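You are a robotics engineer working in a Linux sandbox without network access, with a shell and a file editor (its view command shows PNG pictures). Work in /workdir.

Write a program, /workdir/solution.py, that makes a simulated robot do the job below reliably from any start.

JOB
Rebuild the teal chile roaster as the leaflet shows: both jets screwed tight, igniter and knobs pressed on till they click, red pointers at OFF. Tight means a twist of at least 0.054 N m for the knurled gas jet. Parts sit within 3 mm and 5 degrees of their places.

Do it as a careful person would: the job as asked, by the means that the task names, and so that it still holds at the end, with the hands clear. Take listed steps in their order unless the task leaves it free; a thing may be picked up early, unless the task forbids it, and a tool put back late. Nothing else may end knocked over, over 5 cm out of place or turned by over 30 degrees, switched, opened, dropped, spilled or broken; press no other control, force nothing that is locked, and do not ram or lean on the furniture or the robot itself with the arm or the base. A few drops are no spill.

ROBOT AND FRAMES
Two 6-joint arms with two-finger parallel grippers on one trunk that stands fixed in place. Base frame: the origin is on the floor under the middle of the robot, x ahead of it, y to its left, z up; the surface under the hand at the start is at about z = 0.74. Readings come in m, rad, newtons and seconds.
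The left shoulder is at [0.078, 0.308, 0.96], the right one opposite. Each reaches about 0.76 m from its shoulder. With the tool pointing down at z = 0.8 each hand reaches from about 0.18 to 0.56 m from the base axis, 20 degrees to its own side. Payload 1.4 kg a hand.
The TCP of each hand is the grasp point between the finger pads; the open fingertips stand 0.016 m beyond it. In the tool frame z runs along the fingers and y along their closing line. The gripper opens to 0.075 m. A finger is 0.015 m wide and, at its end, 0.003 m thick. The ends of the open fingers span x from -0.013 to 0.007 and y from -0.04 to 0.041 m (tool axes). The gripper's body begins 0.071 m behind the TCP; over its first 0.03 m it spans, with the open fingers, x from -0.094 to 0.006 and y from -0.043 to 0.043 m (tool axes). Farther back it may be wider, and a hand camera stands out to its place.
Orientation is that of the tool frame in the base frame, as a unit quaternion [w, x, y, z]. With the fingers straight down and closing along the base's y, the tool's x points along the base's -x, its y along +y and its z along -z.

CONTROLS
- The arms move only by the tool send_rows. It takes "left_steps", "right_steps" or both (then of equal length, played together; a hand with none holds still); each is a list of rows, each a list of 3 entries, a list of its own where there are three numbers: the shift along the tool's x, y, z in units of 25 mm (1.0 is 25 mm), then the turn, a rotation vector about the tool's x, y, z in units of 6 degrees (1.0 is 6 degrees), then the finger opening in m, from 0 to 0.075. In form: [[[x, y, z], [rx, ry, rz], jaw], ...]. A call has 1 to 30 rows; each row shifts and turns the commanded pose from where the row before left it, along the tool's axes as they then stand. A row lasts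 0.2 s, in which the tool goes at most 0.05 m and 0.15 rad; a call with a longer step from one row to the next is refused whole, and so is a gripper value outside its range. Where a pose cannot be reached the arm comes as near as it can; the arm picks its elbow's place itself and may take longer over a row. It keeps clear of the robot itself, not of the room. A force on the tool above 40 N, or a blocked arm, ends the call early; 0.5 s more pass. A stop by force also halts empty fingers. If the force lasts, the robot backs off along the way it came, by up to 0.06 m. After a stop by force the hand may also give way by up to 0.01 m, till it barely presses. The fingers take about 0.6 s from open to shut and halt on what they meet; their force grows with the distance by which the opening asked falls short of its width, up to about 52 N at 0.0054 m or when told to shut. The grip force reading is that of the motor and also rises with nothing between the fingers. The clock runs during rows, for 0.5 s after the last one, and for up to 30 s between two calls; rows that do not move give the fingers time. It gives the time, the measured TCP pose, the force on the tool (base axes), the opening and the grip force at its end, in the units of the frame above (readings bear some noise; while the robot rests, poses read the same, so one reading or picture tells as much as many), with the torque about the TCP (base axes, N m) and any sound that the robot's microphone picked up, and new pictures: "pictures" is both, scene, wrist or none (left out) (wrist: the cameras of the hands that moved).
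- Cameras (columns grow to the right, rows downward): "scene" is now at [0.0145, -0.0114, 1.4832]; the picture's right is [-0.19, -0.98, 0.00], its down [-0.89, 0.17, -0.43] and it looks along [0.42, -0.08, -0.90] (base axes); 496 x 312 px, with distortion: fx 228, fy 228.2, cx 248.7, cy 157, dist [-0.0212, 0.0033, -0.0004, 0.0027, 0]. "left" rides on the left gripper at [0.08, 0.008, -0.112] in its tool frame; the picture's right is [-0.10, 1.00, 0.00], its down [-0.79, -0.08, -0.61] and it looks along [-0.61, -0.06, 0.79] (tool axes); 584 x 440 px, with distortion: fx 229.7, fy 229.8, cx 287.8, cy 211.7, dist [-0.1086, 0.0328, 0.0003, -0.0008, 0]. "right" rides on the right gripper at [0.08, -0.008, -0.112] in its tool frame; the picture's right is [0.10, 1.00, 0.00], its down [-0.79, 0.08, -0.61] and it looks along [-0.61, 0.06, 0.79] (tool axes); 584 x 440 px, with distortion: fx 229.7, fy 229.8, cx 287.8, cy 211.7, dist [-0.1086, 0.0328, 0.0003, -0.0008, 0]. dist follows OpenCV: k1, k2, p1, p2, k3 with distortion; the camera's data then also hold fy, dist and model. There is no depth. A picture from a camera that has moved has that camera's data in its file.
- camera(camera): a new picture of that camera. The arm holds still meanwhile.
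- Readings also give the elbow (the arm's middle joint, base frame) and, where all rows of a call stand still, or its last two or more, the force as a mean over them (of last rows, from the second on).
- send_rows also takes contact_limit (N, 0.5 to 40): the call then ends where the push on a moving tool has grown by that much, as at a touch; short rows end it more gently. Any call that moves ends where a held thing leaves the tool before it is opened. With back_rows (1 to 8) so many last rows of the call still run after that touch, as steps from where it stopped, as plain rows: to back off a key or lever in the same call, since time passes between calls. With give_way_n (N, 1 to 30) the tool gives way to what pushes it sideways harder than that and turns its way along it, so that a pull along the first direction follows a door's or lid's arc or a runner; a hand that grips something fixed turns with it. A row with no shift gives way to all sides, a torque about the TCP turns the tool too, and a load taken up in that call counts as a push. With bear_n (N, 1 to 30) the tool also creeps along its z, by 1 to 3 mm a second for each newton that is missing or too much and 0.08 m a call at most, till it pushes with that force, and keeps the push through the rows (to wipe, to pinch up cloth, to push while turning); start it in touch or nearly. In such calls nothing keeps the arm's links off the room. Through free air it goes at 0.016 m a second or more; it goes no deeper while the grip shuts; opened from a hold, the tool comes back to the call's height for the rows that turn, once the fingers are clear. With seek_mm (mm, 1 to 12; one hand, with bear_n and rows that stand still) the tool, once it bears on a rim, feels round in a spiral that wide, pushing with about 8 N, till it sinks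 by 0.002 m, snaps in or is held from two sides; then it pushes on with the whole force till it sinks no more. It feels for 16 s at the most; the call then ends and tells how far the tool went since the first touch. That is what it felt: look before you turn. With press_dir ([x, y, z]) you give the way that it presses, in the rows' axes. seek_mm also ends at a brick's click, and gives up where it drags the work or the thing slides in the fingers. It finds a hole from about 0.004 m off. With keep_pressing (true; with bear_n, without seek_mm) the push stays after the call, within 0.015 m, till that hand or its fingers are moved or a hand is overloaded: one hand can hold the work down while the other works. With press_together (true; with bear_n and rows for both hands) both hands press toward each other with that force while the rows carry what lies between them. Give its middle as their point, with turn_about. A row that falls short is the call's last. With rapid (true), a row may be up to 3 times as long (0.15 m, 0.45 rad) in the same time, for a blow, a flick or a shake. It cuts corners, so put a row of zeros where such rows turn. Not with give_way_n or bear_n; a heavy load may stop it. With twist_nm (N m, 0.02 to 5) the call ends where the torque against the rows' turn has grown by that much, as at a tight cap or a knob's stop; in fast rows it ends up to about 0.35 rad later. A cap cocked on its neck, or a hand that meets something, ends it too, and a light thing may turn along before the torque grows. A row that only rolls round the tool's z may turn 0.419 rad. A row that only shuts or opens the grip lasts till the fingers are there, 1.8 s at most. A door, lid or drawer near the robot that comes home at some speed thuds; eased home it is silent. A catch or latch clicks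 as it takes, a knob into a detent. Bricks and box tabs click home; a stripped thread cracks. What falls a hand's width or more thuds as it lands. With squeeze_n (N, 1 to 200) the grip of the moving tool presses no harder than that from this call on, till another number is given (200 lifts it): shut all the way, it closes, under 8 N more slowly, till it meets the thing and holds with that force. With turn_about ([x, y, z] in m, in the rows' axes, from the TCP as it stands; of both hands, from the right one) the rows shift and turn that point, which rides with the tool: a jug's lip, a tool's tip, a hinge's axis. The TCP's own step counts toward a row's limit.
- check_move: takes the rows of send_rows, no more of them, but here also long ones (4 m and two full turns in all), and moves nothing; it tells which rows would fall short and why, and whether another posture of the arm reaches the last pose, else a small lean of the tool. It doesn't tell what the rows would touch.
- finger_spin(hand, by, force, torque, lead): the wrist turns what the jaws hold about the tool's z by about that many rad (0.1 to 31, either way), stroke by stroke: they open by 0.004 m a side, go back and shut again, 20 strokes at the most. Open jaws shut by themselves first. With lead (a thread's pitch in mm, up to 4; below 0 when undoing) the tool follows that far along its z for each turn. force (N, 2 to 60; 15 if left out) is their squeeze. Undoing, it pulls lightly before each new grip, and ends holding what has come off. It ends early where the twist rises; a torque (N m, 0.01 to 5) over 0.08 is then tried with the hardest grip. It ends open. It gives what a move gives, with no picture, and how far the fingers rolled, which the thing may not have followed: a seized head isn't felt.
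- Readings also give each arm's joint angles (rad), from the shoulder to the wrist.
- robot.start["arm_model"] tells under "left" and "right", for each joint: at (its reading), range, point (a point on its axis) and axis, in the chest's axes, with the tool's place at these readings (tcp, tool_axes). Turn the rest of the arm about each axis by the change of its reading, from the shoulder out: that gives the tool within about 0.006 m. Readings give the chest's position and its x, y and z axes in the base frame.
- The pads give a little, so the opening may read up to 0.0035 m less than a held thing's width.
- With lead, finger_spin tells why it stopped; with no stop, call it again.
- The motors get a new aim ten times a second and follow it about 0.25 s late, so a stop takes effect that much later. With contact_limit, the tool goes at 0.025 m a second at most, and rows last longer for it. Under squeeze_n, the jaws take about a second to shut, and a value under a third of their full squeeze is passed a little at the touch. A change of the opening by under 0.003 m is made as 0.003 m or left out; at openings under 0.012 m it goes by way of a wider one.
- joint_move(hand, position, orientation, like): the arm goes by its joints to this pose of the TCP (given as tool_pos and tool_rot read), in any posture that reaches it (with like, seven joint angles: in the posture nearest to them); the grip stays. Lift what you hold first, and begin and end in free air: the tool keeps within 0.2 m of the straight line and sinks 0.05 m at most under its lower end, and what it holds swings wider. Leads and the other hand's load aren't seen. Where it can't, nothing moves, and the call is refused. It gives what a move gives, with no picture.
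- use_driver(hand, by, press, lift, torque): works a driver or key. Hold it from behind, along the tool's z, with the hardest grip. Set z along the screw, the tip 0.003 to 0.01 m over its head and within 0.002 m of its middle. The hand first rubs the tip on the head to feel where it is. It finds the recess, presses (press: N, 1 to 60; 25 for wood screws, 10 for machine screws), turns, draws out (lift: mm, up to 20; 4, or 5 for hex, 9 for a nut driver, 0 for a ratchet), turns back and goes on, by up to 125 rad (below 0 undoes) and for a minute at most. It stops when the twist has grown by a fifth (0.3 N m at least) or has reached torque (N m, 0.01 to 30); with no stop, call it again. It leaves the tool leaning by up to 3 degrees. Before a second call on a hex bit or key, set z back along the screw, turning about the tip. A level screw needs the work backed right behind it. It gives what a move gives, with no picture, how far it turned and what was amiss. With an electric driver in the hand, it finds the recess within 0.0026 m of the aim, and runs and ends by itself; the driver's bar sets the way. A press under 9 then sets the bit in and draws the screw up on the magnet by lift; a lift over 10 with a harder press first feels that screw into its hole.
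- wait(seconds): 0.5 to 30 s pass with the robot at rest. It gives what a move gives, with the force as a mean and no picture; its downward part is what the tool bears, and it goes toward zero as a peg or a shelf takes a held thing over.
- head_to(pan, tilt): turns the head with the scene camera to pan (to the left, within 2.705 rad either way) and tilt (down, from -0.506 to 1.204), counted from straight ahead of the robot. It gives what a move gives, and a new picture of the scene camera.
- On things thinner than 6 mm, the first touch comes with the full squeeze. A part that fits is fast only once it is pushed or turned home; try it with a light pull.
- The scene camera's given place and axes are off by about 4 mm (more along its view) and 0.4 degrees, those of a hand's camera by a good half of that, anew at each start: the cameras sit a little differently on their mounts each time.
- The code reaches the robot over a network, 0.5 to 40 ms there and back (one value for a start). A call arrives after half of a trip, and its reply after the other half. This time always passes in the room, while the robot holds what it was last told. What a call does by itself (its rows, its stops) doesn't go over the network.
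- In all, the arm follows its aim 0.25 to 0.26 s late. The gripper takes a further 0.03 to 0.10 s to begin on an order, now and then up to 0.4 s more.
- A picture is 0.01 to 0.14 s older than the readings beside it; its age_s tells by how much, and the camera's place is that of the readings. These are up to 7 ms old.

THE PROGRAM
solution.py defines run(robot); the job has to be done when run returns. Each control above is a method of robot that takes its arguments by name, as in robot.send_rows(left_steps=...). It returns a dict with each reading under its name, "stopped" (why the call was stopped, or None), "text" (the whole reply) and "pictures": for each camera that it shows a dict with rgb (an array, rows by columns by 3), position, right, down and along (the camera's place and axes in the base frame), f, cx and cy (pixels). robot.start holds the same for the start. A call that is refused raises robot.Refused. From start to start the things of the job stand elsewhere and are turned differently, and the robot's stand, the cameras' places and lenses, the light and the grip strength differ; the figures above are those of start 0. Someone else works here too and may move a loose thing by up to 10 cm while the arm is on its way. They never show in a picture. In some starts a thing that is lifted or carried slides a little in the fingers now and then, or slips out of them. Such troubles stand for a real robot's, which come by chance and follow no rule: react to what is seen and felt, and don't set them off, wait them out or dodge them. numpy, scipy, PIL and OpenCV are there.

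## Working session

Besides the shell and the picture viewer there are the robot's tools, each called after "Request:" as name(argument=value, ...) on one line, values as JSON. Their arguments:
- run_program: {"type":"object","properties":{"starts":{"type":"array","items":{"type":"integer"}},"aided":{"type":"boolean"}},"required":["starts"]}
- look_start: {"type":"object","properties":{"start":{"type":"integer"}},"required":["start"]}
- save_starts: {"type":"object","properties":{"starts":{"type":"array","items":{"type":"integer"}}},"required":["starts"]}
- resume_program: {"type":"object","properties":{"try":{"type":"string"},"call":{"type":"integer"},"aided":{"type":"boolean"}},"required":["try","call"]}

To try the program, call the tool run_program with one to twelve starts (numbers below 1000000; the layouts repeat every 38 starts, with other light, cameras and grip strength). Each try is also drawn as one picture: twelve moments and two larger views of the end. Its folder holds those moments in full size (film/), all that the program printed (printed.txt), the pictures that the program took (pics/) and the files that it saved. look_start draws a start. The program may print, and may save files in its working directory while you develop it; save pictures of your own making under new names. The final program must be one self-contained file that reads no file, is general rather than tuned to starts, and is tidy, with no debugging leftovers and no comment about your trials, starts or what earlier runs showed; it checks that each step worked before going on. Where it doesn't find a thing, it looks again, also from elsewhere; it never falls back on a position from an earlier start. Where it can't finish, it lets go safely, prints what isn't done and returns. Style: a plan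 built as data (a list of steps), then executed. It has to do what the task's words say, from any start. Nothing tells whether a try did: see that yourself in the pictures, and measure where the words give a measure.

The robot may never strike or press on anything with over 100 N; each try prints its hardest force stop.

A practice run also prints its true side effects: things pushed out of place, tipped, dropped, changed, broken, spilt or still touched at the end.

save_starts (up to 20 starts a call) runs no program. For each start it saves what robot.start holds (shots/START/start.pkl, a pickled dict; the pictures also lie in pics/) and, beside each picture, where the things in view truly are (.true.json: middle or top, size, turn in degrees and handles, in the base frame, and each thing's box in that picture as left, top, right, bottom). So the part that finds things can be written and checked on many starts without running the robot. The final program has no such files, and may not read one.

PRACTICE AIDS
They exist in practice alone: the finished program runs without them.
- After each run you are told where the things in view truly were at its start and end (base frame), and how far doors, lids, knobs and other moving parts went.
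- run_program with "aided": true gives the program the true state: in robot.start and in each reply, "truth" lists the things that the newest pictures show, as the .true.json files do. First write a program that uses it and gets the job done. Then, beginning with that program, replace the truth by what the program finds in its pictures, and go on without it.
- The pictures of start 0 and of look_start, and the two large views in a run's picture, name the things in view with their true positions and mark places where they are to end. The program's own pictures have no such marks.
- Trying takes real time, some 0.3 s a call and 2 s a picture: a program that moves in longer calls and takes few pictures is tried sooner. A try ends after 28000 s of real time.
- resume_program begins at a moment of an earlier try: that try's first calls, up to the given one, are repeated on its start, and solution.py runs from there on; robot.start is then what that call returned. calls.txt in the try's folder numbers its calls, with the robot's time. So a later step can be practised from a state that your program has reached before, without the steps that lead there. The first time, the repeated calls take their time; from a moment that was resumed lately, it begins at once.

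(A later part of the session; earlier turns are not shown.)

Request:
run_program(starts=[2,4,6,7,13,15,17,20,25,26,28,31], aided=true)

```text
start 2: the program ran to its end; ended at 2997 s after 1584 calls; force stops 0; side effects: none; picture: runs/054_start2/film.png
truly, at the start (base frame, m): chile roaster middle [0.573, 0.0, 0.779], turned -90.0 degrees; burner body middle [0.647, 0.221, 0.767], turned -90.0 degrees; large flame ring middle [0.647, 0.367, 0.753], turned -90.0 degrees; large flame cover middle [0.498, 0.365, 0.752], turned -90.0 degrees; small flame ring middle [0.53, 0.183, 0.753], turned -90.0 degrees; small flame cover middle [0.53, 0.255, 0.753], turned -90.0 degrees; pan support middle [0.47, -0.274, 0.784], turned -179.0 degrees; pan support middle [0.471, -0.314, 0.784], turned -179.0 degrees; pan support middle [0.472, -0.354, 0.784], turned -179.0 degrees; pan support middle [0.472, -0.394, 0.784], turned -179.0 degrees; roasting screen middle [0.622, -0.3, 0.758], turned -90.0 degrees; knurled gas jet middle [0.427, -0.175, 0.77], turned -89.0 degrees; knurled gas jet middle [0.473, -0.174, 0.77], turned -89.0 degrees; spark igniter middle [0.45, -0.225, 0.769], turned -89.0 degrees; gas knob middle [0.445, 0.187, 0.76], turned -65.0 degrees; gas knob middle [0.397, 0.273, 0.758], turned -73.0 degrees
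truly, at the end (base frame, m): chile roaster middle [0.33, 0.002, 0.779], turned -87.0 degrees; burner body middle [0.352, 0.005, 0.822], turned -88.0 degrees; large flame cover middle [0.353, 0.004, 0.838], turned -89.0 degrees; small flame cover middle [0.353, 0.004, 0.851], turned 26.0 degrees; pan support middle [0.412, -0.05, 0.839], turned -43.0 degrees; pan support middle [0.275, 0.035, 0.83], turned 125.0 degrees; pan support middle [0.192, 0.138, 0.767], turned 104.0 degrees; pan support middle [0.245, 0.038, 0.812], turned 135.0 degrees; roasting screen middle [0.307, -0.112, 0.84], turned -127.0 degrees; spark igniter middle [0.278, 0.0, 0.817], turned -85.0 degrees; gas knob middle [0.216, -0.058, 0.816], turned -88.0 degrees; gas knob middle [0.399, 0.273, 0.758], turned -73.0 degrees; mill spindle middle [0.445, 0.498, 0.838], turned -90.0 degrees; crank washer middle [0.445, 0.548, 0.778], turned -90.0 degrees; spindle block middle [0.445, 0.52, 0.758], turned -90.0 degrees; wing nut middle [0.425, 0.65, 0.749], turned 10.0 degrees

start 4: the program ran to its end; ended at 1967 s after 1055 calls; force stops 0; side effects: roaster support0 is still touched; picture: runs/054_start4/film.png
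truly, at the start (base frame, m): chile roaster middle [0.56, -0.014, 0.779], turned -89.0 degrees; burner body middle [0.647, 0.221, 0.767], turned -90.0 degrees; large flame ring middle [0.709, 0.357, 0.753], turned 6.0 degrees; large flame cover middle [0.498, 0.365, 0.752], turned -90.0 degrees; small flame ring middle [0.356, 0.309, 0.747], turned 1.0 degrees; small flame cover middle [0.52, 0.246, 0.753], turned -2.0 degrees; pan support middle [0.464, -0.285, 0.784], turned -180.0 degrees; pan support middle [0.464, -0.325, 0.784], turned -180.0 degrees; pan support middle [0.464, -0.365, 0.784], turned -180.0 degrees; pan support middle [0.464, -0.405, 0.784], turned -180.0 degrees; roasting screen middle [0.624, -0.306, 0.758], turned -91.0 degrees; knurled gas jet middle [0.422, -0.185, 0.77], turned -90.0 degrees; knurled gas jet middle [0.468, -0.185, 0.77], turned -90.0 degrees; spark igniter middle [0.445, -0.235, 0.769], turned -90.0 degrees; gas knob middle [0.415, 0.187, 0.76], turned 160.0 degrees; gas knob middle [0.381, 0.25, 0.754], turned 9.0 degrees
truly, at the end (base frame, m): chile roaster middle [0.331, -0.014, 0.779], turned -93.0 degrees; burner body middle [0.354, -0.016, 0.822], turned -93.0 degrees; large flame cover middle [0.353, -0.015, 0.838], turned -153.0 degrees; small flame cover middle [0.354, -0.015, 0.851], turned 160.0 degrees; pan support middle [0.464, -0.284, 0.791], turned 178.0 degrees; pan support middle [0.407, -0.076, 0.839], turned -48.0 degrees; pan support middle [0.412, 0.038, 0.839], turned 42.0 degrees; pan support middle [0.368, -0.26, 0.755], turned 82.0 degrees; roasting screen middle [0.624, -0.306, 0.758], turned -91.0 degrees; gas knob middle [0.415, 0.187, 0.76], turned 160.0 degrees; gas knob middle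 [0.381, 0.25, 0.754], turned 9.0 degrees; parts stand middle [0.445, -0.294, 0.751], turned -92.0 degrees; mill spindle middle [0.445, 0.498, 0.838], turned -90.0 degrees; crank washer middle [0.445, 0.548, 0.778], turned -90.0 degrees; spindle block middle [0.445, 0.52, 0.758], turned -90.0 degrees; nylon bush middle [0.505, 0.602, 0.752], turned -90.0 degrees

start 6: the program ran to its end; ended at 2362 s after 1263 calls; force stops 0; side effects: none; picture: runs/054_start6/film.png
truly, at the start (base frame, m): chile roaster middle [0.558, -0.006, 0.779], turned -92.0 degrees; burner body middle [0.72, 0.212, 0.767], turned 164.0 degrees; large flame ring middle [0.647, 0.367, 0.753], turned -90.0 degrees; large flame cover middle [0.498, 0.365, 0.752], turned -90.0 degrees; small flame ring middle [0.385, 0.387, 0.747], turned 158.0 degrees; small flame cover middle [0.489, 0.259, 0.753], turned 175.0 degrees; pan support middle [0.466, -0.289, 0.784], turned -176.0 degrees; pan support middle [0.468, -0.329, 0.784], turned -176.0 degrees; pan support middle [0.47, -0.369, 0.784], turned -176.0 degrees; pan support middle [0.473, -0.409, 0.784], turned -176.0 degrees; roasting screen middle [0.622, -0.3, 0.758], turned -90.0 degrees; knurled gas jet middle [0.418, -0.192, 0.77], turned -86.0 degrees; knurled gas jet middle [0.463, -0.189, 0.77], turned -86.0 degrees; gas knob middle [0.521, 0.198, 0.76], turned 7.0 degrees; gas knob middle [0.382, 0.281, 0.754], turned 124.0 degrees; mill spindle middle [0.445, 0.498, 0.838], turned -90.0 degrees
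truly, at the end (base frame, m): chile roaster middle [0.335, -0.009, 0.779], turned -97.0 degrees; burner body middle [0.357, -0.01, 0.822], turned 86.0 degrees; large flame cover middle [0.357, -0.011, 0.838], turned -149.0 degrees; small flame ring middle [0.357, -0.01, 0.843], turned -88.0 degrees; small flame cover middle [0.357, -0.01, 0.851], turned 137.0 degrees; pan support middle [0.407, -0.075, 0.839], turned -52.0 degrees; pan support middle [0.421, 0.039, 0.839], turned 38.0 degrees; pan support middle [0.293, -0.061, 0.839], turned -142.0 degrees; pan support middle [0.306, 0.053, 0.839], turned 128.0 degrees; roasting screen middle [0.355, -0.047, 0.888], turned -96.0 degrees; spark igniter middle [0.298, -0.362, 0.746], turned 3.0 degrees; gas knob middle [0.213, -0.049, 0.816], turned -98.0 degrees; gas knob middle [0.226, 0.06, 0.816], turned -98.0 degrees; mill spindle middle [0.445, 0.498, 0.838], turned -90.0 degrees; crank washer middle [0.445, 0.548, 0.778], turned -90.0 degrees; spindle block middle [0.445, 0.52, 0.758], turned -90.0 degrees

start 7: the program ran to its end; ended at 2201 s after 1235 calls; force stops 0; side effects: none; picture: runs/054_start7/film.png
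truly, at the start (base frame, m): chile roaster middle [0.611, 0.06, 0.779], turned -89.0 degrees; burner body middle [0.697, 0.271, 0.767], turned -90.0 degrees; large flame ring middle [0.697, 0.417, 0.753], turned -90.0 degrees; large flame cover middle [0.499, 0.435, 0.752], turned -180.0 degrees; small flame ring middle [0.58, 0.233, 0.753], turned -90.0 degrees; small flame cover middle [0.58, 0.305, 0.753], turned -90.0 degrees; pan support middle [0.522, -0.222, 0.784], turned 177.0 degrees; pan support middle [0.52, -0.262, 0.784], turned 177.0 degrees; pan support middle [0.518, -0.302, 0.784], turned 177.0 degrees; pan support middle [0.516, -0.342, 0.784], turned 177.0 degrees; roasting screen middle [0.672, -0.25, 0.758], turned -90.0 degrees; knurled gas jet middle [0.484, -0.12, 0.77], turned -93.0 degrees; knurled gas jet middle [0.53, -0.123, 0.77], turned -93.0 degrees; spark igniter middle [0.505, -0.171, 0.769], turned -93.0 degrees; gas knob middle [0.432, 0.249, 0.754], turned -8.0 degrees; gas knob middle [0.44, 0.324, 0.756], turned 50.0 degrees
truly, at the end (base frame, m): chile roaster middle [0.33, 0.062, 0.779], turned -82.0 degrees; burner body middle [0.353, 0.065, 0.822], turned -82.0 degrees; large flame cover middle [0.353, 0.065, 0.838], turned -170.0 degrees; small flame cover middle [0.352, 0.065, 0.851], turned -83.0 degrees; pan support middle [0.417, 0.016, 0.839], turned -37.0 degrees; pan support middle [0.4, 0.13, 0.839], turned 53.0 degrees; pan support middle [0.287, 0.114, 0.839], turned 143.0 degrees; pan support middle [0.303, 0.001, 0.839], turned -127.0 degrees; roasting screen middle [0.357, 0.029, 0.888], turned -81.0 degrees; spark igniter middle [0.278, 0.055, 0.817], turned -83.0 degrees; gas knob middle [0.223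, -0.008, 0.816], turned -82.0 degrees; gas knob middle [0.207, 0.101, 0.816], turned -81.0 degrees; mill spindle middle [0.495, 0.548, 0.838], turned -90.0 degrees; crank washer middle [0.495, 0.598, 0.778], turned -90.0 degrees; spindle block middle [0.495, 0.57, 0.758], turned -90.0 degrees; parts stand middle [0.502, -0.232, 0.751], turned -93.0 degrees

start 13: the program ran to its end; ended at 2928 s after 1479 calls; force stops 0; side effects: none; picture: runs/054_start13/film.png
truly, at the start (base frame, m): chile roaster middle [0.563, -0.004, 0.779], turned -88.0 degrees; burner body middle [0.654, 0.219, 0.767], turned -89.0 degrees; large flame ring middle [0.651, 0.365, 0.753], turned -89.0 degrees; large flame cover middle [0.503, 0.36, 0.752], turned -89.0 degrees; small flame ring middle [0.536, 0.231, 0.753], turned 98.0 degrees; small flame cover middle [0.341, 0.36, 0.747], turned -17.0 degrees; pan support middle [0.466, -0.292, 0.784], turned -180.0 degrees; pan support middle [0.466, -0.332, 0.784], turned -180.0 degrees; pan support middle [0.466, -0.372, 0.784], turned -180.0 degrees; pan support middle [0.467, -0.412, 0.784], turned -180.0 degrees; roasting screen middle [0.622, -0.3, 0.758], turned -90.0 degrees; knurled gas jet middle [0.423, -0.192, 0.77], turned -90.0 degrees; knurled gas jet middle [0.469, -0.192, 0.77], turned -90.0 degrees; spark igniter middle [0.392, -0.227, 0.746], turned -115.0 degrees; gas knob middle [0.403, 0.18, 0.757], turned -167.0 degrees; gas knob middle [0.452, 0.253, 0.76], turned -124.0 degrees
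truly, at the end (base frame, m): chile roaster middle [0.334, -0.009, 0.779], turned -94.0 degrees; burner body middle [0.355, -0.01, 0.822], turned -94.0 degrees; large flame ring middle [0.354, -0.009, 0.831], turned -96.0 degrees; large flame cover middle [0.353, -0.008, 0.838], turned -100.0 degrees; small flame ring middle [0.355, -0.009, 0.843], turned -103.0 degrees; small flame cover middle [0.355, -0.009, 0.851], turned 24.0 degrees; pan support middle [0.303, 0.051, 0.839], turned 131.0 degrees; pan support middle [0.389, -0.083, 0.817], turned -70.0 degrees; pan support middle [0.418, 0.042, 0.839], turned 41.0 degrees; pan support middle [0.447, -0.037, 0.804], turned -110.0 degrees; roasting screen middle [0.282, -0.325, 0.764], turned -84.0 degrees; knurled gas jet middle [0.28, -0.238, 0.747], turned 180.0 degrees; spark igniter middle [0.282, -0.005, 0.817], turned -82.0 degrees; gas knob middle [0.214, -0.055, 0.816], turned -95.0 degrees; gas knob middle [0.222, 0.055, 0.816], turned -92.0 degrees; mill spindle middle [0.445, 0.498, 0.838], turned -90.0 degrees

start 15: the program ran to its end; ended at 1697 s after 943 calls; force stops 0; side effects: none; picture: runs/054_start15/film.png
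truly, at the start (base frame, m): chile roaster middle [0.545, -0.015, 0.779], turned -92.0 degrees; burner body middle [0.647, 0.221, 0.767], turned -90.0 degrees; large flame ring middle [0.686, 0.365, 0.753], turned 8.0 degrees; large flame cover middle [0.498, 0.365, 0.752], turned -90.0 degrees; small flame ring middle [0.543, 0.254, 0.753], turned -71.0 degrees; small flame cover middle [0.373, 0.318, 0.747], turned -172.0 degrees; pan support middle [0.464, -0.285, 0.784], turned -180.0 degrees; pan support middle [0.464, -0.325, 0.784], turned -180.0 degrees; pan support middle [0.464, -0.365, 0.784], turned -180.0 degrees; pan support middle [0.464, -0.405, 0.784], turned -180.0 degrees; roasting screen middle [0.621, -0.306, 0.758], turned -88.0 degrees; knurled gas jet middle [0.422, -0.185, 0.77], turned -90.0 degrees; knurled gas jet middle [0.468, -0.185, 0.77], turned -90.0 degrees; spark igniter middle [0.445, -0.235, 0.769], turned -90.0 degrees; gas knob middle [0.416, 0.196, 0.76], turned 139.0 degrees; gas knob middle [0.471, 0.267, 0.76], turned -11.0 degrees
truly, at the end (base frame, m): chile roaster middle [0.334, -0.018, 0.779], turned -97.0 degrees; burner body middle [0.355, -0.019, 0.822], turned -96.0 degrees; large flame cover middle [0.354, -0.019, 0.838], turned -105.0 degrees; small flame ring middle [0.355, -0.019, 0.843], turned 38.0 degrees; small flame cover middle [0.355, -0.019, 0.851], turned -116.0 degrees; pan support middle [0.406, -0.084, 0.839], turned -52.0 degrees; pan support middle [0.419, 0.03, 0.839], turned 38.0 degrees; pan support middle [0.305, 0.043, 0.839], turned 128.0 degrees; pan support middle [0.292, -0.071, 0.839], turned -142.0 degrees; roasting screen middle [0.354, -0.057, 0.888], turned -95.0 degrees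; spark igniter middle [0.282, -0.012, 0.817], turned -96.0 degrees; gas knob middle [0.212, -0.059, 0.816], turned -97.0 degrees; gas knob middle [0.225, 0.051, 0.816], turned -96.0 degrees; mill spindle middle [0.445, 0.498, 0.838], turned -90.0 degrees; crank washer middle [0.445, 0.548, 0.778], turned -90.0 degrees; spindle block middle [0.445, 0.52, 0.758], turned -90.0 degrees

start 17: the program ran to its end; ended at 2529 s after 1357 calls; force stops 0; side effects: none; picture: runs/054_start17/film.png
truly, at the start (base frame, m): chile roaster middle [0.573, 0.05, 0.779], turned -90.0 degrees; burner body middle [0.714, 0.255, 0.767], turned -100.0 degrees; large flame ring middle [0.696, 0.403, 0.753], turned -89.0 degrees; large flame cover middle [0.498, 0.415, 0.752], turned -90.0 degrees; small flame ring middle [0.51, 0.231, 0.753], turned -42.0 degrees; small flame cover middle [0.53, 0.305, 0.753], turned -90.0 degrees; pan support middle [0.464, -0.235, 0.784], turned -180.0 degrees; pan support middle [0.464, -0.275, 0.784], turned -180.0 degrees; pan support middle [0.464, -0.315, 0.784], turned -180.0 degrees; pan support middle [0.464, -0.355, 0.784], turned -180.0 degrees; roasting screen middle [0.624, -0.265, 0.758], turned -86.0 degrees; knurled gas jet middle [0.422, -0.135, 0.77], turned -90.0 degrees; knurled gas jet middle [0.468, -0.135, 0.77], turned -90.0 degrees; spark igniter middle [0.39, -0.222, 0.746], turned -113.0 degrees; gas knob middle [0.382, 0.245, 0.754], turned -53.0 degrees; gas knob middle [0.339, 0.35, 0.754], turned -158.0 degrees
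truly, at the end (base frame, m): chile roaster middle [0.333, 0.053, 0.779], turned -85.0 degrees; burner body middle [0.356, 0.055, 0.822], turned -85.0 degrees; large flame ring middle [0.356, 0.054, 0.831], turned 128.0 degrees; large flame cover middle [0.356, 0.054, 0.838], turned -87.0 degrees; small flame ring middle [0.357, 0.055, 0.843], turned 84.0 degrees; small flame cover middle [0.357, 0.056, 0.851], turned 34.0 degrees; pan support middle [0.419, 0.004, 0.84], turned -40.0 degrees; pan support middle [0.294, 0.108, 0.84], turned 140.0 degrees; pan support middle [0.407, 0.117, 0.839], turned 50.0 degrees; pan support middle [0.455, -0.129, 0.764], turned -90.0 degrees; roasting screen middle [0.327, -0.048, 0.847], turned -101.0 degrees; spark igniter middle [0.282, 0.049, 0.817], turned -83.0 degrees; gas knob middle [0.222, -0.011, 0.816], turned -85.0 degrees; gas knob middle [0.213, 0.098, 0.816], turned -85.0 degrees; mill spindle middle [0.445, 0.548, 0.838], turned -90.0 degrees; crank washer middle [0.445, 0.598, 0.778], turned -90.0 degrees

start 20: the program ran to its end; ended at 2913 s after 1558 calls; force stops 0; side effects: none; picture: runs/054_start20/film.png
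truly, at the start (base frame, m): chile roaster middle [0.623, 0.06, 0.779], turned -90.0 degrees; burner body middle [0.709, 0.268, 0.767], turned -90.0 degrees; large flame ring middle [0.755, 0.41, 0.753], turned -104.0 degrees; large flame cover middle [0.559, 0.411, 0.752], turned -90.0 degrees; small flame ring middle [0.592, 0.23, 0.753], turned -90.0 degrees; small flame cover middle [0.529, 0.303, 0.753], turned 47.0 degrees; pan support middle [0.514, -0.235, 0.784], turned -180.0 degrees; pan support middle [0.514, -0.275, 0.784], turned -180.0 degrees; pan support middle [0.514, -0.315, 0.784], turned -180.0 degrees; pan support middle [0.514, -0.355, 0.784], turned -180.0 degrees; roasting screen middle [0.672, -0.25, 0.758], turned -90.0 degrees; knurled gas jet middle [0.472, -0.135, 0.77], turned -90.0 degrees; knurled gas jet middle [0.518, -0.135, 0.77], turned -90.0 degrees; spark igniter middle [0.44, -0.174, 0.746], turned -99.0 degrees; gas knob middle [0.507, 0.233, 0.76], turned -65.0 degrees; gas knob middle [0.41, 0.396, 0.754], turned -2.0 degrees
truly, at the end (base frame, m): chile roaster middle [0.334, 0.06, 0.779], turned -83.0 degrees; burner body middle [0.356, 0.064, 0.822], turned -83.0 degrees; large flame ring middle [0.755, 0.41, 0.753], turned -104.0 degrees; large flame cover middle [0.356, 0.064, 0.835], turned -68.0 degrees; small flame ring middle [0.356, 0.063, 0.843], turned -82.0 degrees; small flame cover middle [0.355, 0.063, 0.851], turned 54.0 degrees; pan support middle [0.406, 0.127, 0.839], turned 52.0 degrees; pan support middle [0.292, 0.112, 0.839], turned 142.0 degrees; pan support middle [0.42, 0.012, 0.839], turned -38.0 degrees; pan support middle [0.306, -0.001, 0.839], turned -128.0 degrees; roasting screen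 middle [0.362, 0.026, 0.888], turned -82.0 degrees; spark igniter middle [0.308, 0.018, 0.806], turned 98.0 degrees; gas knob middle [0.212, 0.1, 0.816], turned -83.0 degrees; gas knob middle [0.225, -0.009, 0.816], turned -83.0 degrees; mill spindle middle [0.495, 0.548, 0.838], turned -90.0 degrees; crank washer middle [0.495, 0.598, 0.778], turned -90.0 degrees

start 25: the program ran to its end; ended at 2248 s after 1244 calls; force stops 0; side effects: none; picture: runs/054_start25/film.png
truly, at the start (base frame, m): chile roaster middle [0.539, 0.094, 0.779], turned -88.0 degrees; burner body middle [0.707, 0.326, 0.767], turned 176.0 degrees; large flame ring middle [0.68, 0.459, 0.753], turned 2.0 degrees; large flame cover middle [0.401, 0.472, 0.751], turned -169.0 degrees; small flame ring middle [0.536, 0.327, 0.753], turned 45.0 degrees; small flame cover middle [0.519, 0.496, 0.753], turned 148.0 degrees; pan support middle [0.464, -0.185, 0.784], turned -180.0 degrees; pan support middle [0.464, -0.225, 0.784], turned -180.0 degrees; pan support middle [0.464, -0.265, 0.784], turned -180.0 degrees; pan support middle [0.464, -0.305, 0.784], turned -180.0 degrees; roasting screen middle [0.617, -0.2, 0.758], turned -90.0 degrees; knurled gas jet middle [0.422, -0.085, 0.77], turned -90.0 degrees; knurled gas jet middle [0.468, -0.085, 0.77], turned -90.0 degrees; spark igniter middle [0.39, -0.124, 0.746], turned -92.0 degrees; gas knob middle [0.414, 0.292, 0.76], turned 117.0 degrees; gas knob middle [0.445, 0.359, 0.76], turned -125.0 degrees
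truly, at the end (base frame, m): chile roaster middle [0.336, 0.098, 0.779], turned -82.0 degrees; burner body middle [0.357, 0.102, 0.822], turned 97.0 degrees; large flame cover middle [0.357, 0.101, 0.838], turned -71.0 degrees; small flame ring middle [0.358, 0.102, 0.843], turned 49.0 degrees; small flame cover middle [0.358, 0.102, 0.851], turned 155.0 degrees; pan support middle [0.407, 0.166, 0.839], turned 53.0 degrees; pan support middle [0.293, 0.15, 0.839], turned 143.0 degrees; pan support middle [0.309, 0.037, 0.839], turned -127.0 degrees; pan support middle [0.423, 0.052, 0.839], turned -37.0 degrees; roasting screen middle [0.363, 0.065, 0.888], turned -81.0 degrees; spark igniter middle [0.306, 0.073, 0.806], turned -6.0 degrees; gas knob middle [0.228, 0.028, 0.816], turned -83.0 degrees; gas knob middle [0.214, 0.137, 0.816], turned -83.0 degrees; mill spindle middle [0.445, 0.598, 0.838], turned -90.0 degrees; spindle block middle [0.445, 0.62, 0.758], turned -90.0 degrees; parts stand middle [0.445, -0.196, 0.751], turned -90.0 degrees

start 26: the program ran to its end; ended at 2297 s after 1269 calls; force stops 0; side effects: none; picture: runs/054_start26/film.png
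truly, at the start (base frame, m): chile roaster middle [0.623, 0.103, 0.779], turned -88.0 degrees; burner body middle [0.697, 0.321, 0.767], turned -90.0 degrees; large flame ring middle [0.697, 0.467, 0.753], turned -90.0 degrees; large flame cover middle [0.548, 0.465, 0.752], turned -90.0 degrees; small flame ring middle [0.58, 0.283, 0.753], turned -90.0 degrees; small flame cover middle [0.58, 0.355, 0.753], turned -90.0 degrees; pan support middle [0.514, -0.185, 0.784], turned -180.0 degrees; pan support middle [0.514, -0.225, 0.784], turned -180.0 degrees; pan support middle [0.514, -0.265, 0.784], turned -180.0 degrees; pan support middle [0.514, -0.305, 0.784], turned -180.0 degrees; roasting screen middle [0.669, -0.201, 0.758], turned -89.0 degrees; knurled gas jet middle [0.472, -0.085, 0.77], turned -90.0 degrees; knurled gas jet middle [0.518, -0.085, 0.77], turned -90.0 degrees; spark igniter middle [0.441, -0.159, 0.746], turned -105.0 degrees; gas knob middle [0.448, 0.285, 0.758], turned 67.0 degrees; gas knob middle [0.404, 0.391, 0.754], turned -112.0 degrees
truly, at the end (base frame, m): chile roaster middle [0.334, 0.112, 0.779], turned -80.0 degrees; burner body middle [0.357, 0.116, 0.822], turned -79.0 degrees; large flame cover middle [0.355, 0.116, 0.838], turned 13.0 degrees; small flame cover middle [0.357, 0.117, 0.851], turned -81.0 degrees; pan support middle [0.31, 0.049, 0.839], turned -125.0 degrees; pan support middle [0.422, 0.07, 0.839], turned -35.0 degrees; pan support middle [0.289, 0.162, 0.839], turned 145.0 degrees; pan support middle [0.402, 0.183, 0.839], turned 55.0 degrees; roasting screen middle [0.365, 0.082, 0.888], turned -77.0 degrees; gas knob middle [0.23, 0.037, 0.816], turned -80.0 degrees; gas knob middle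 [0.21, 0.145, 0.816], turned -80.0 degrees; mill spindle middle [0.495, 0.598, 0.838], turned -90.0 degrees; spindle block middle [0.495, 0.62, 0.758], turned -90.0 degrees; crank washer middle [0.495, 0.648, 0.778], turned -90.0 degrees; parts stand middle [0.506, -0.195, 0.751], turned -94.0 degrees; burner board middle [0.61, 0.395, 0.743], turned -90.0 degrees

start 28: the program ran to its end; ended at 2325 s after 1218 calls; force stops 0; side effects: none; picture: runs/054_start28/film.png
truly, at the start (base frame, m): chile roaster middle [0.543, -0.005, 0.779], turned -92.0 degrees; burner body middle [0.719, 0.224, 0.767], turned 166.0 degrees; large flame ring middle [0.647, 0.367, 0.753], turned -90.0 degrees; large flame cover middle [0.498, 0.365, 0.752], turned -90.0 degrees; small flame ring middle [0.536, 0.265, 0.753], turned 78.0 degrees; small flame cover middle [0.377, 0.357, 0.747], turned 35.0 degrees; pan support middle [0.464, -0.285, 0.784], turned 178.0 degrees; pan support middle [0.463, -0.325, 0.784], turned 178.0 degrees; pan support middle [0.461, -0.365, 0.784], turned 178.0 degrees; pan support middle [0.46, -0.405, 0.784], turned 178.0 degrees; roasting screen middle [0.619, -0.306, 0.758], turned -91.0 degrees; knurled gas jet middle [0.426, -0.183, 0.77], turned -92.0 degrees; knurled gas jet middle [0.472, -0.185, 0.77], turned -92.0 degrees; spark igniter middle [0.447, -0.234, 0.769], turned -92.0 degrees; gas knob middle [0.494, 0.18, 0.76], turned -156.0 degrees; gas knob middle [0.417, 0.256, 0.76], turned -79.0 degrees
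truly, at the end (base frame, m): chile roaster middle [0.339, -0.01, 0.779], turned -96.0 degrees; burner body middle [0.362, -0.012, 0.822], turned 84.0 degrees; large flame ring middle [0.363, -0.013, 0.831], turned -97.0 degrees; large flame cover middle [0.362, -0.013, 0.838], turned -158.0 degrees; small flame cover middle [0.347, 0.0, 0.853], turned -114.0 degrees; pan support middle [0.298, -0.064, 0.839], turned -141.0 degrees; pan support middle [0.309, 0.05, 0.839], turned 129.0 degrees; pan support middle [0.424, 0.039, 0.839], turned 39.0 degrees; pan support middle [0.375, -0.106, 0.804], turned -53.0 degrees; roasting screen middle [0.5, -0.229, 0.788], turned -96.0 degrees; gas knob middle [0.218, -0.053, 0.816], turned -96.0 degrees; gas knob middle [0.229, 0.056, 0.816], turned -96.0 degrees; mill spindle middle [0.445, 0.498, 0.838], turned -90.0 degrees; crank washer middle [0.445, 0.548, 0.778], turned -90.0 degrees; spindle block middle [0.445, 0.52, 0.758], turned -90.0 degrees; parts stand middle [0.443, -0.294, 0.751], turned -91.0 degrees

start 31: the program ran to its end; ended at 1878 s after 1024 calls; force stops 0; side effects: none; picture: runs/054_start31/film.png
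truly, at the start (base frame, m): chile roaster middle [0.573, 0.0, 0.779], turned -90.0 degrees; burner body middle [0.647, 0.221, 0.767], turned -90.0 degrees; large flame ring middle [0.647, 0.367, 0.753], turned -90.0 degrees; large flame cover middle [0.498, 0.365, 0.752], turned -90.0 degrees; small flame ring middle [0.378, 0.204, 0.747], turned 166.0 degrees; small flame cover middle [0.53, 0.255, 0.753], turned -90.0 degrees; pan support middle [0.469, -0.289, 0.784], turned 177.0 degrees; pan support middle [0.467, -0.329, 0.784], turned 177.0 degrees; pan support middle [0.465, -0.369, 0.784], turned 177.0 degrees; pan support middle [0.463, -0.409, 0.784], turned 177.0 degrees; roasting screen middle [0.622, -0.3, 0.758], turned -90.0 degrees; knurled gas jet middle [0.432, -0.187, 0.77], turned -93.0 degrees; knurled gas jet middle [0.478, -0.189, 0.77], turned -93.0 degrees; spark igniter middle [0.398, -0.252, 0.746], turned -104.0 degrees; gas knob middle [0.445, 0.187, 0.76], turned -65.0 degrees; gas knob middle [0.445, 0.259, 0.76], turned -125.0 degrees
truly, at the end (base frame, m): chile roaster middle [0.336, 0.005, 0.779], turned -84.0 degrees; burner body middle [0.359, 0.008, 0.822], turned -84.0 degrees; large flame cover middle [0.358, 0.007, 0.838], turned -84.0 degrees; small flame ring middle [0.359, 0.007, 0.843], turned 166.0 degrees; small flame cover middle [0.359, 0.007, 0.851], turned 37.0 degrees; pan support middle [0.307, -0.056, 0.839], turned -129.0 degrees; pan support middle [0.295, 0.059, 0.839], turned 141.0 degrees; pan support middle [0.409, 0.07, 0.839], turned 51.0 degrees; pan support middle [0.421, -0.044, 0.839], turned -39.0 degrees; roasting screen middle [0.364, -0.03, 0.888], turned -84.0 degrees; spark igniter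 middle [0.285, -0.001, 0.817], turned -82.0 degrees; gas knob middle [0.227, -0.062, 0.816], turned -82.0 degrees; gas knob middle [0.215, 0.047, 0.816], turned -85.0 degrees; mill spindle middle [0.445, 0.498, 0.838], turned -90.0 degrees; crank washer middle [0.445, 0.548, 0.778], turned -90.0 degrees; spindle block middle [0.445, 0.52, 0.758], turned -90.0 degrees
```

```bash
cd /workdir; ls; ls src tools; wc -l src/*; ls tries 2>/dev/null | tail -3
```

```text
pics
runs
shots
solution.py
src
src_046
src_049
src_054
src_old
start0
tools
v
src:
05_dev.py
10_geometry.py
20_arm.py
30_solids.py
40_vision.py
50_roaster.py
51_hand.py
52_models.py
54_parts.py
60_calibration.py
70_arm.py
80_bench.py
82_route.py
84_skills.py
90_plan.py
95_run.py

tools:
__pycache__
b32_1.pkl
b32_11.pkl
b32_12.pkl
b32_17.pkl
b32_4.pkl
b32_6.pkl
b32_7.pkl
b32_9.pkl
build.py
bundle.py
bundle2.py
core.py
d32.pkl
dev.py
dims.py
dr.py
drops.py
dv.py
e1.py
e2.py
e3.py
ed.py
eng.py
err1.py
err2.py
ev.py
fake.py
fing.py
geo1.pkl
geo1.py
geo2.pkl
geo2.py
h_drop.py
h_full.py
h_q.py
hier.py
hist.py
lg.py
mkset.py
mont.py
nv.py
oor.py
pm.py
pr.sh
raw.py
set32.pkl
studies.pkl
study_res.pkl
sw33_1.pkl
sw33_6.pkl
sweep.py
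t_det.py
t_insp.py
t_load.py
t_over.py
t_plan.py
t_plan2.py
t_rim.py
t_scr.py
t_scr2.py
t_slide.py
t_stock.py
t_study.py
t_study2.py
t_study3.py
t_study4.py
t_study5.py
t_study6.py
t_study7.py
t_study8.py
t_sw.py
t_sw2.py
t_watch.py
t_yaw.py
tv.py
vis.py
     4 src/05_dev.py
    87 src/10_geometry.py
    55 src/20_arm.py
   182 src/30_solids.py
   198 src/40_vision.py
    81 src/50_roaster.py
    72 src/51_hand.py
    88 src/52_models.py
   170 src/54_parts.py
    87 src/60_calibration.py
   199 src/70_arm.py
   446 src/80_bench.py
   117 src/82_route.py
   490 src/84_skills.py
    31 src/90_plan.py
    85 src/95_run.py
  2392 total
```

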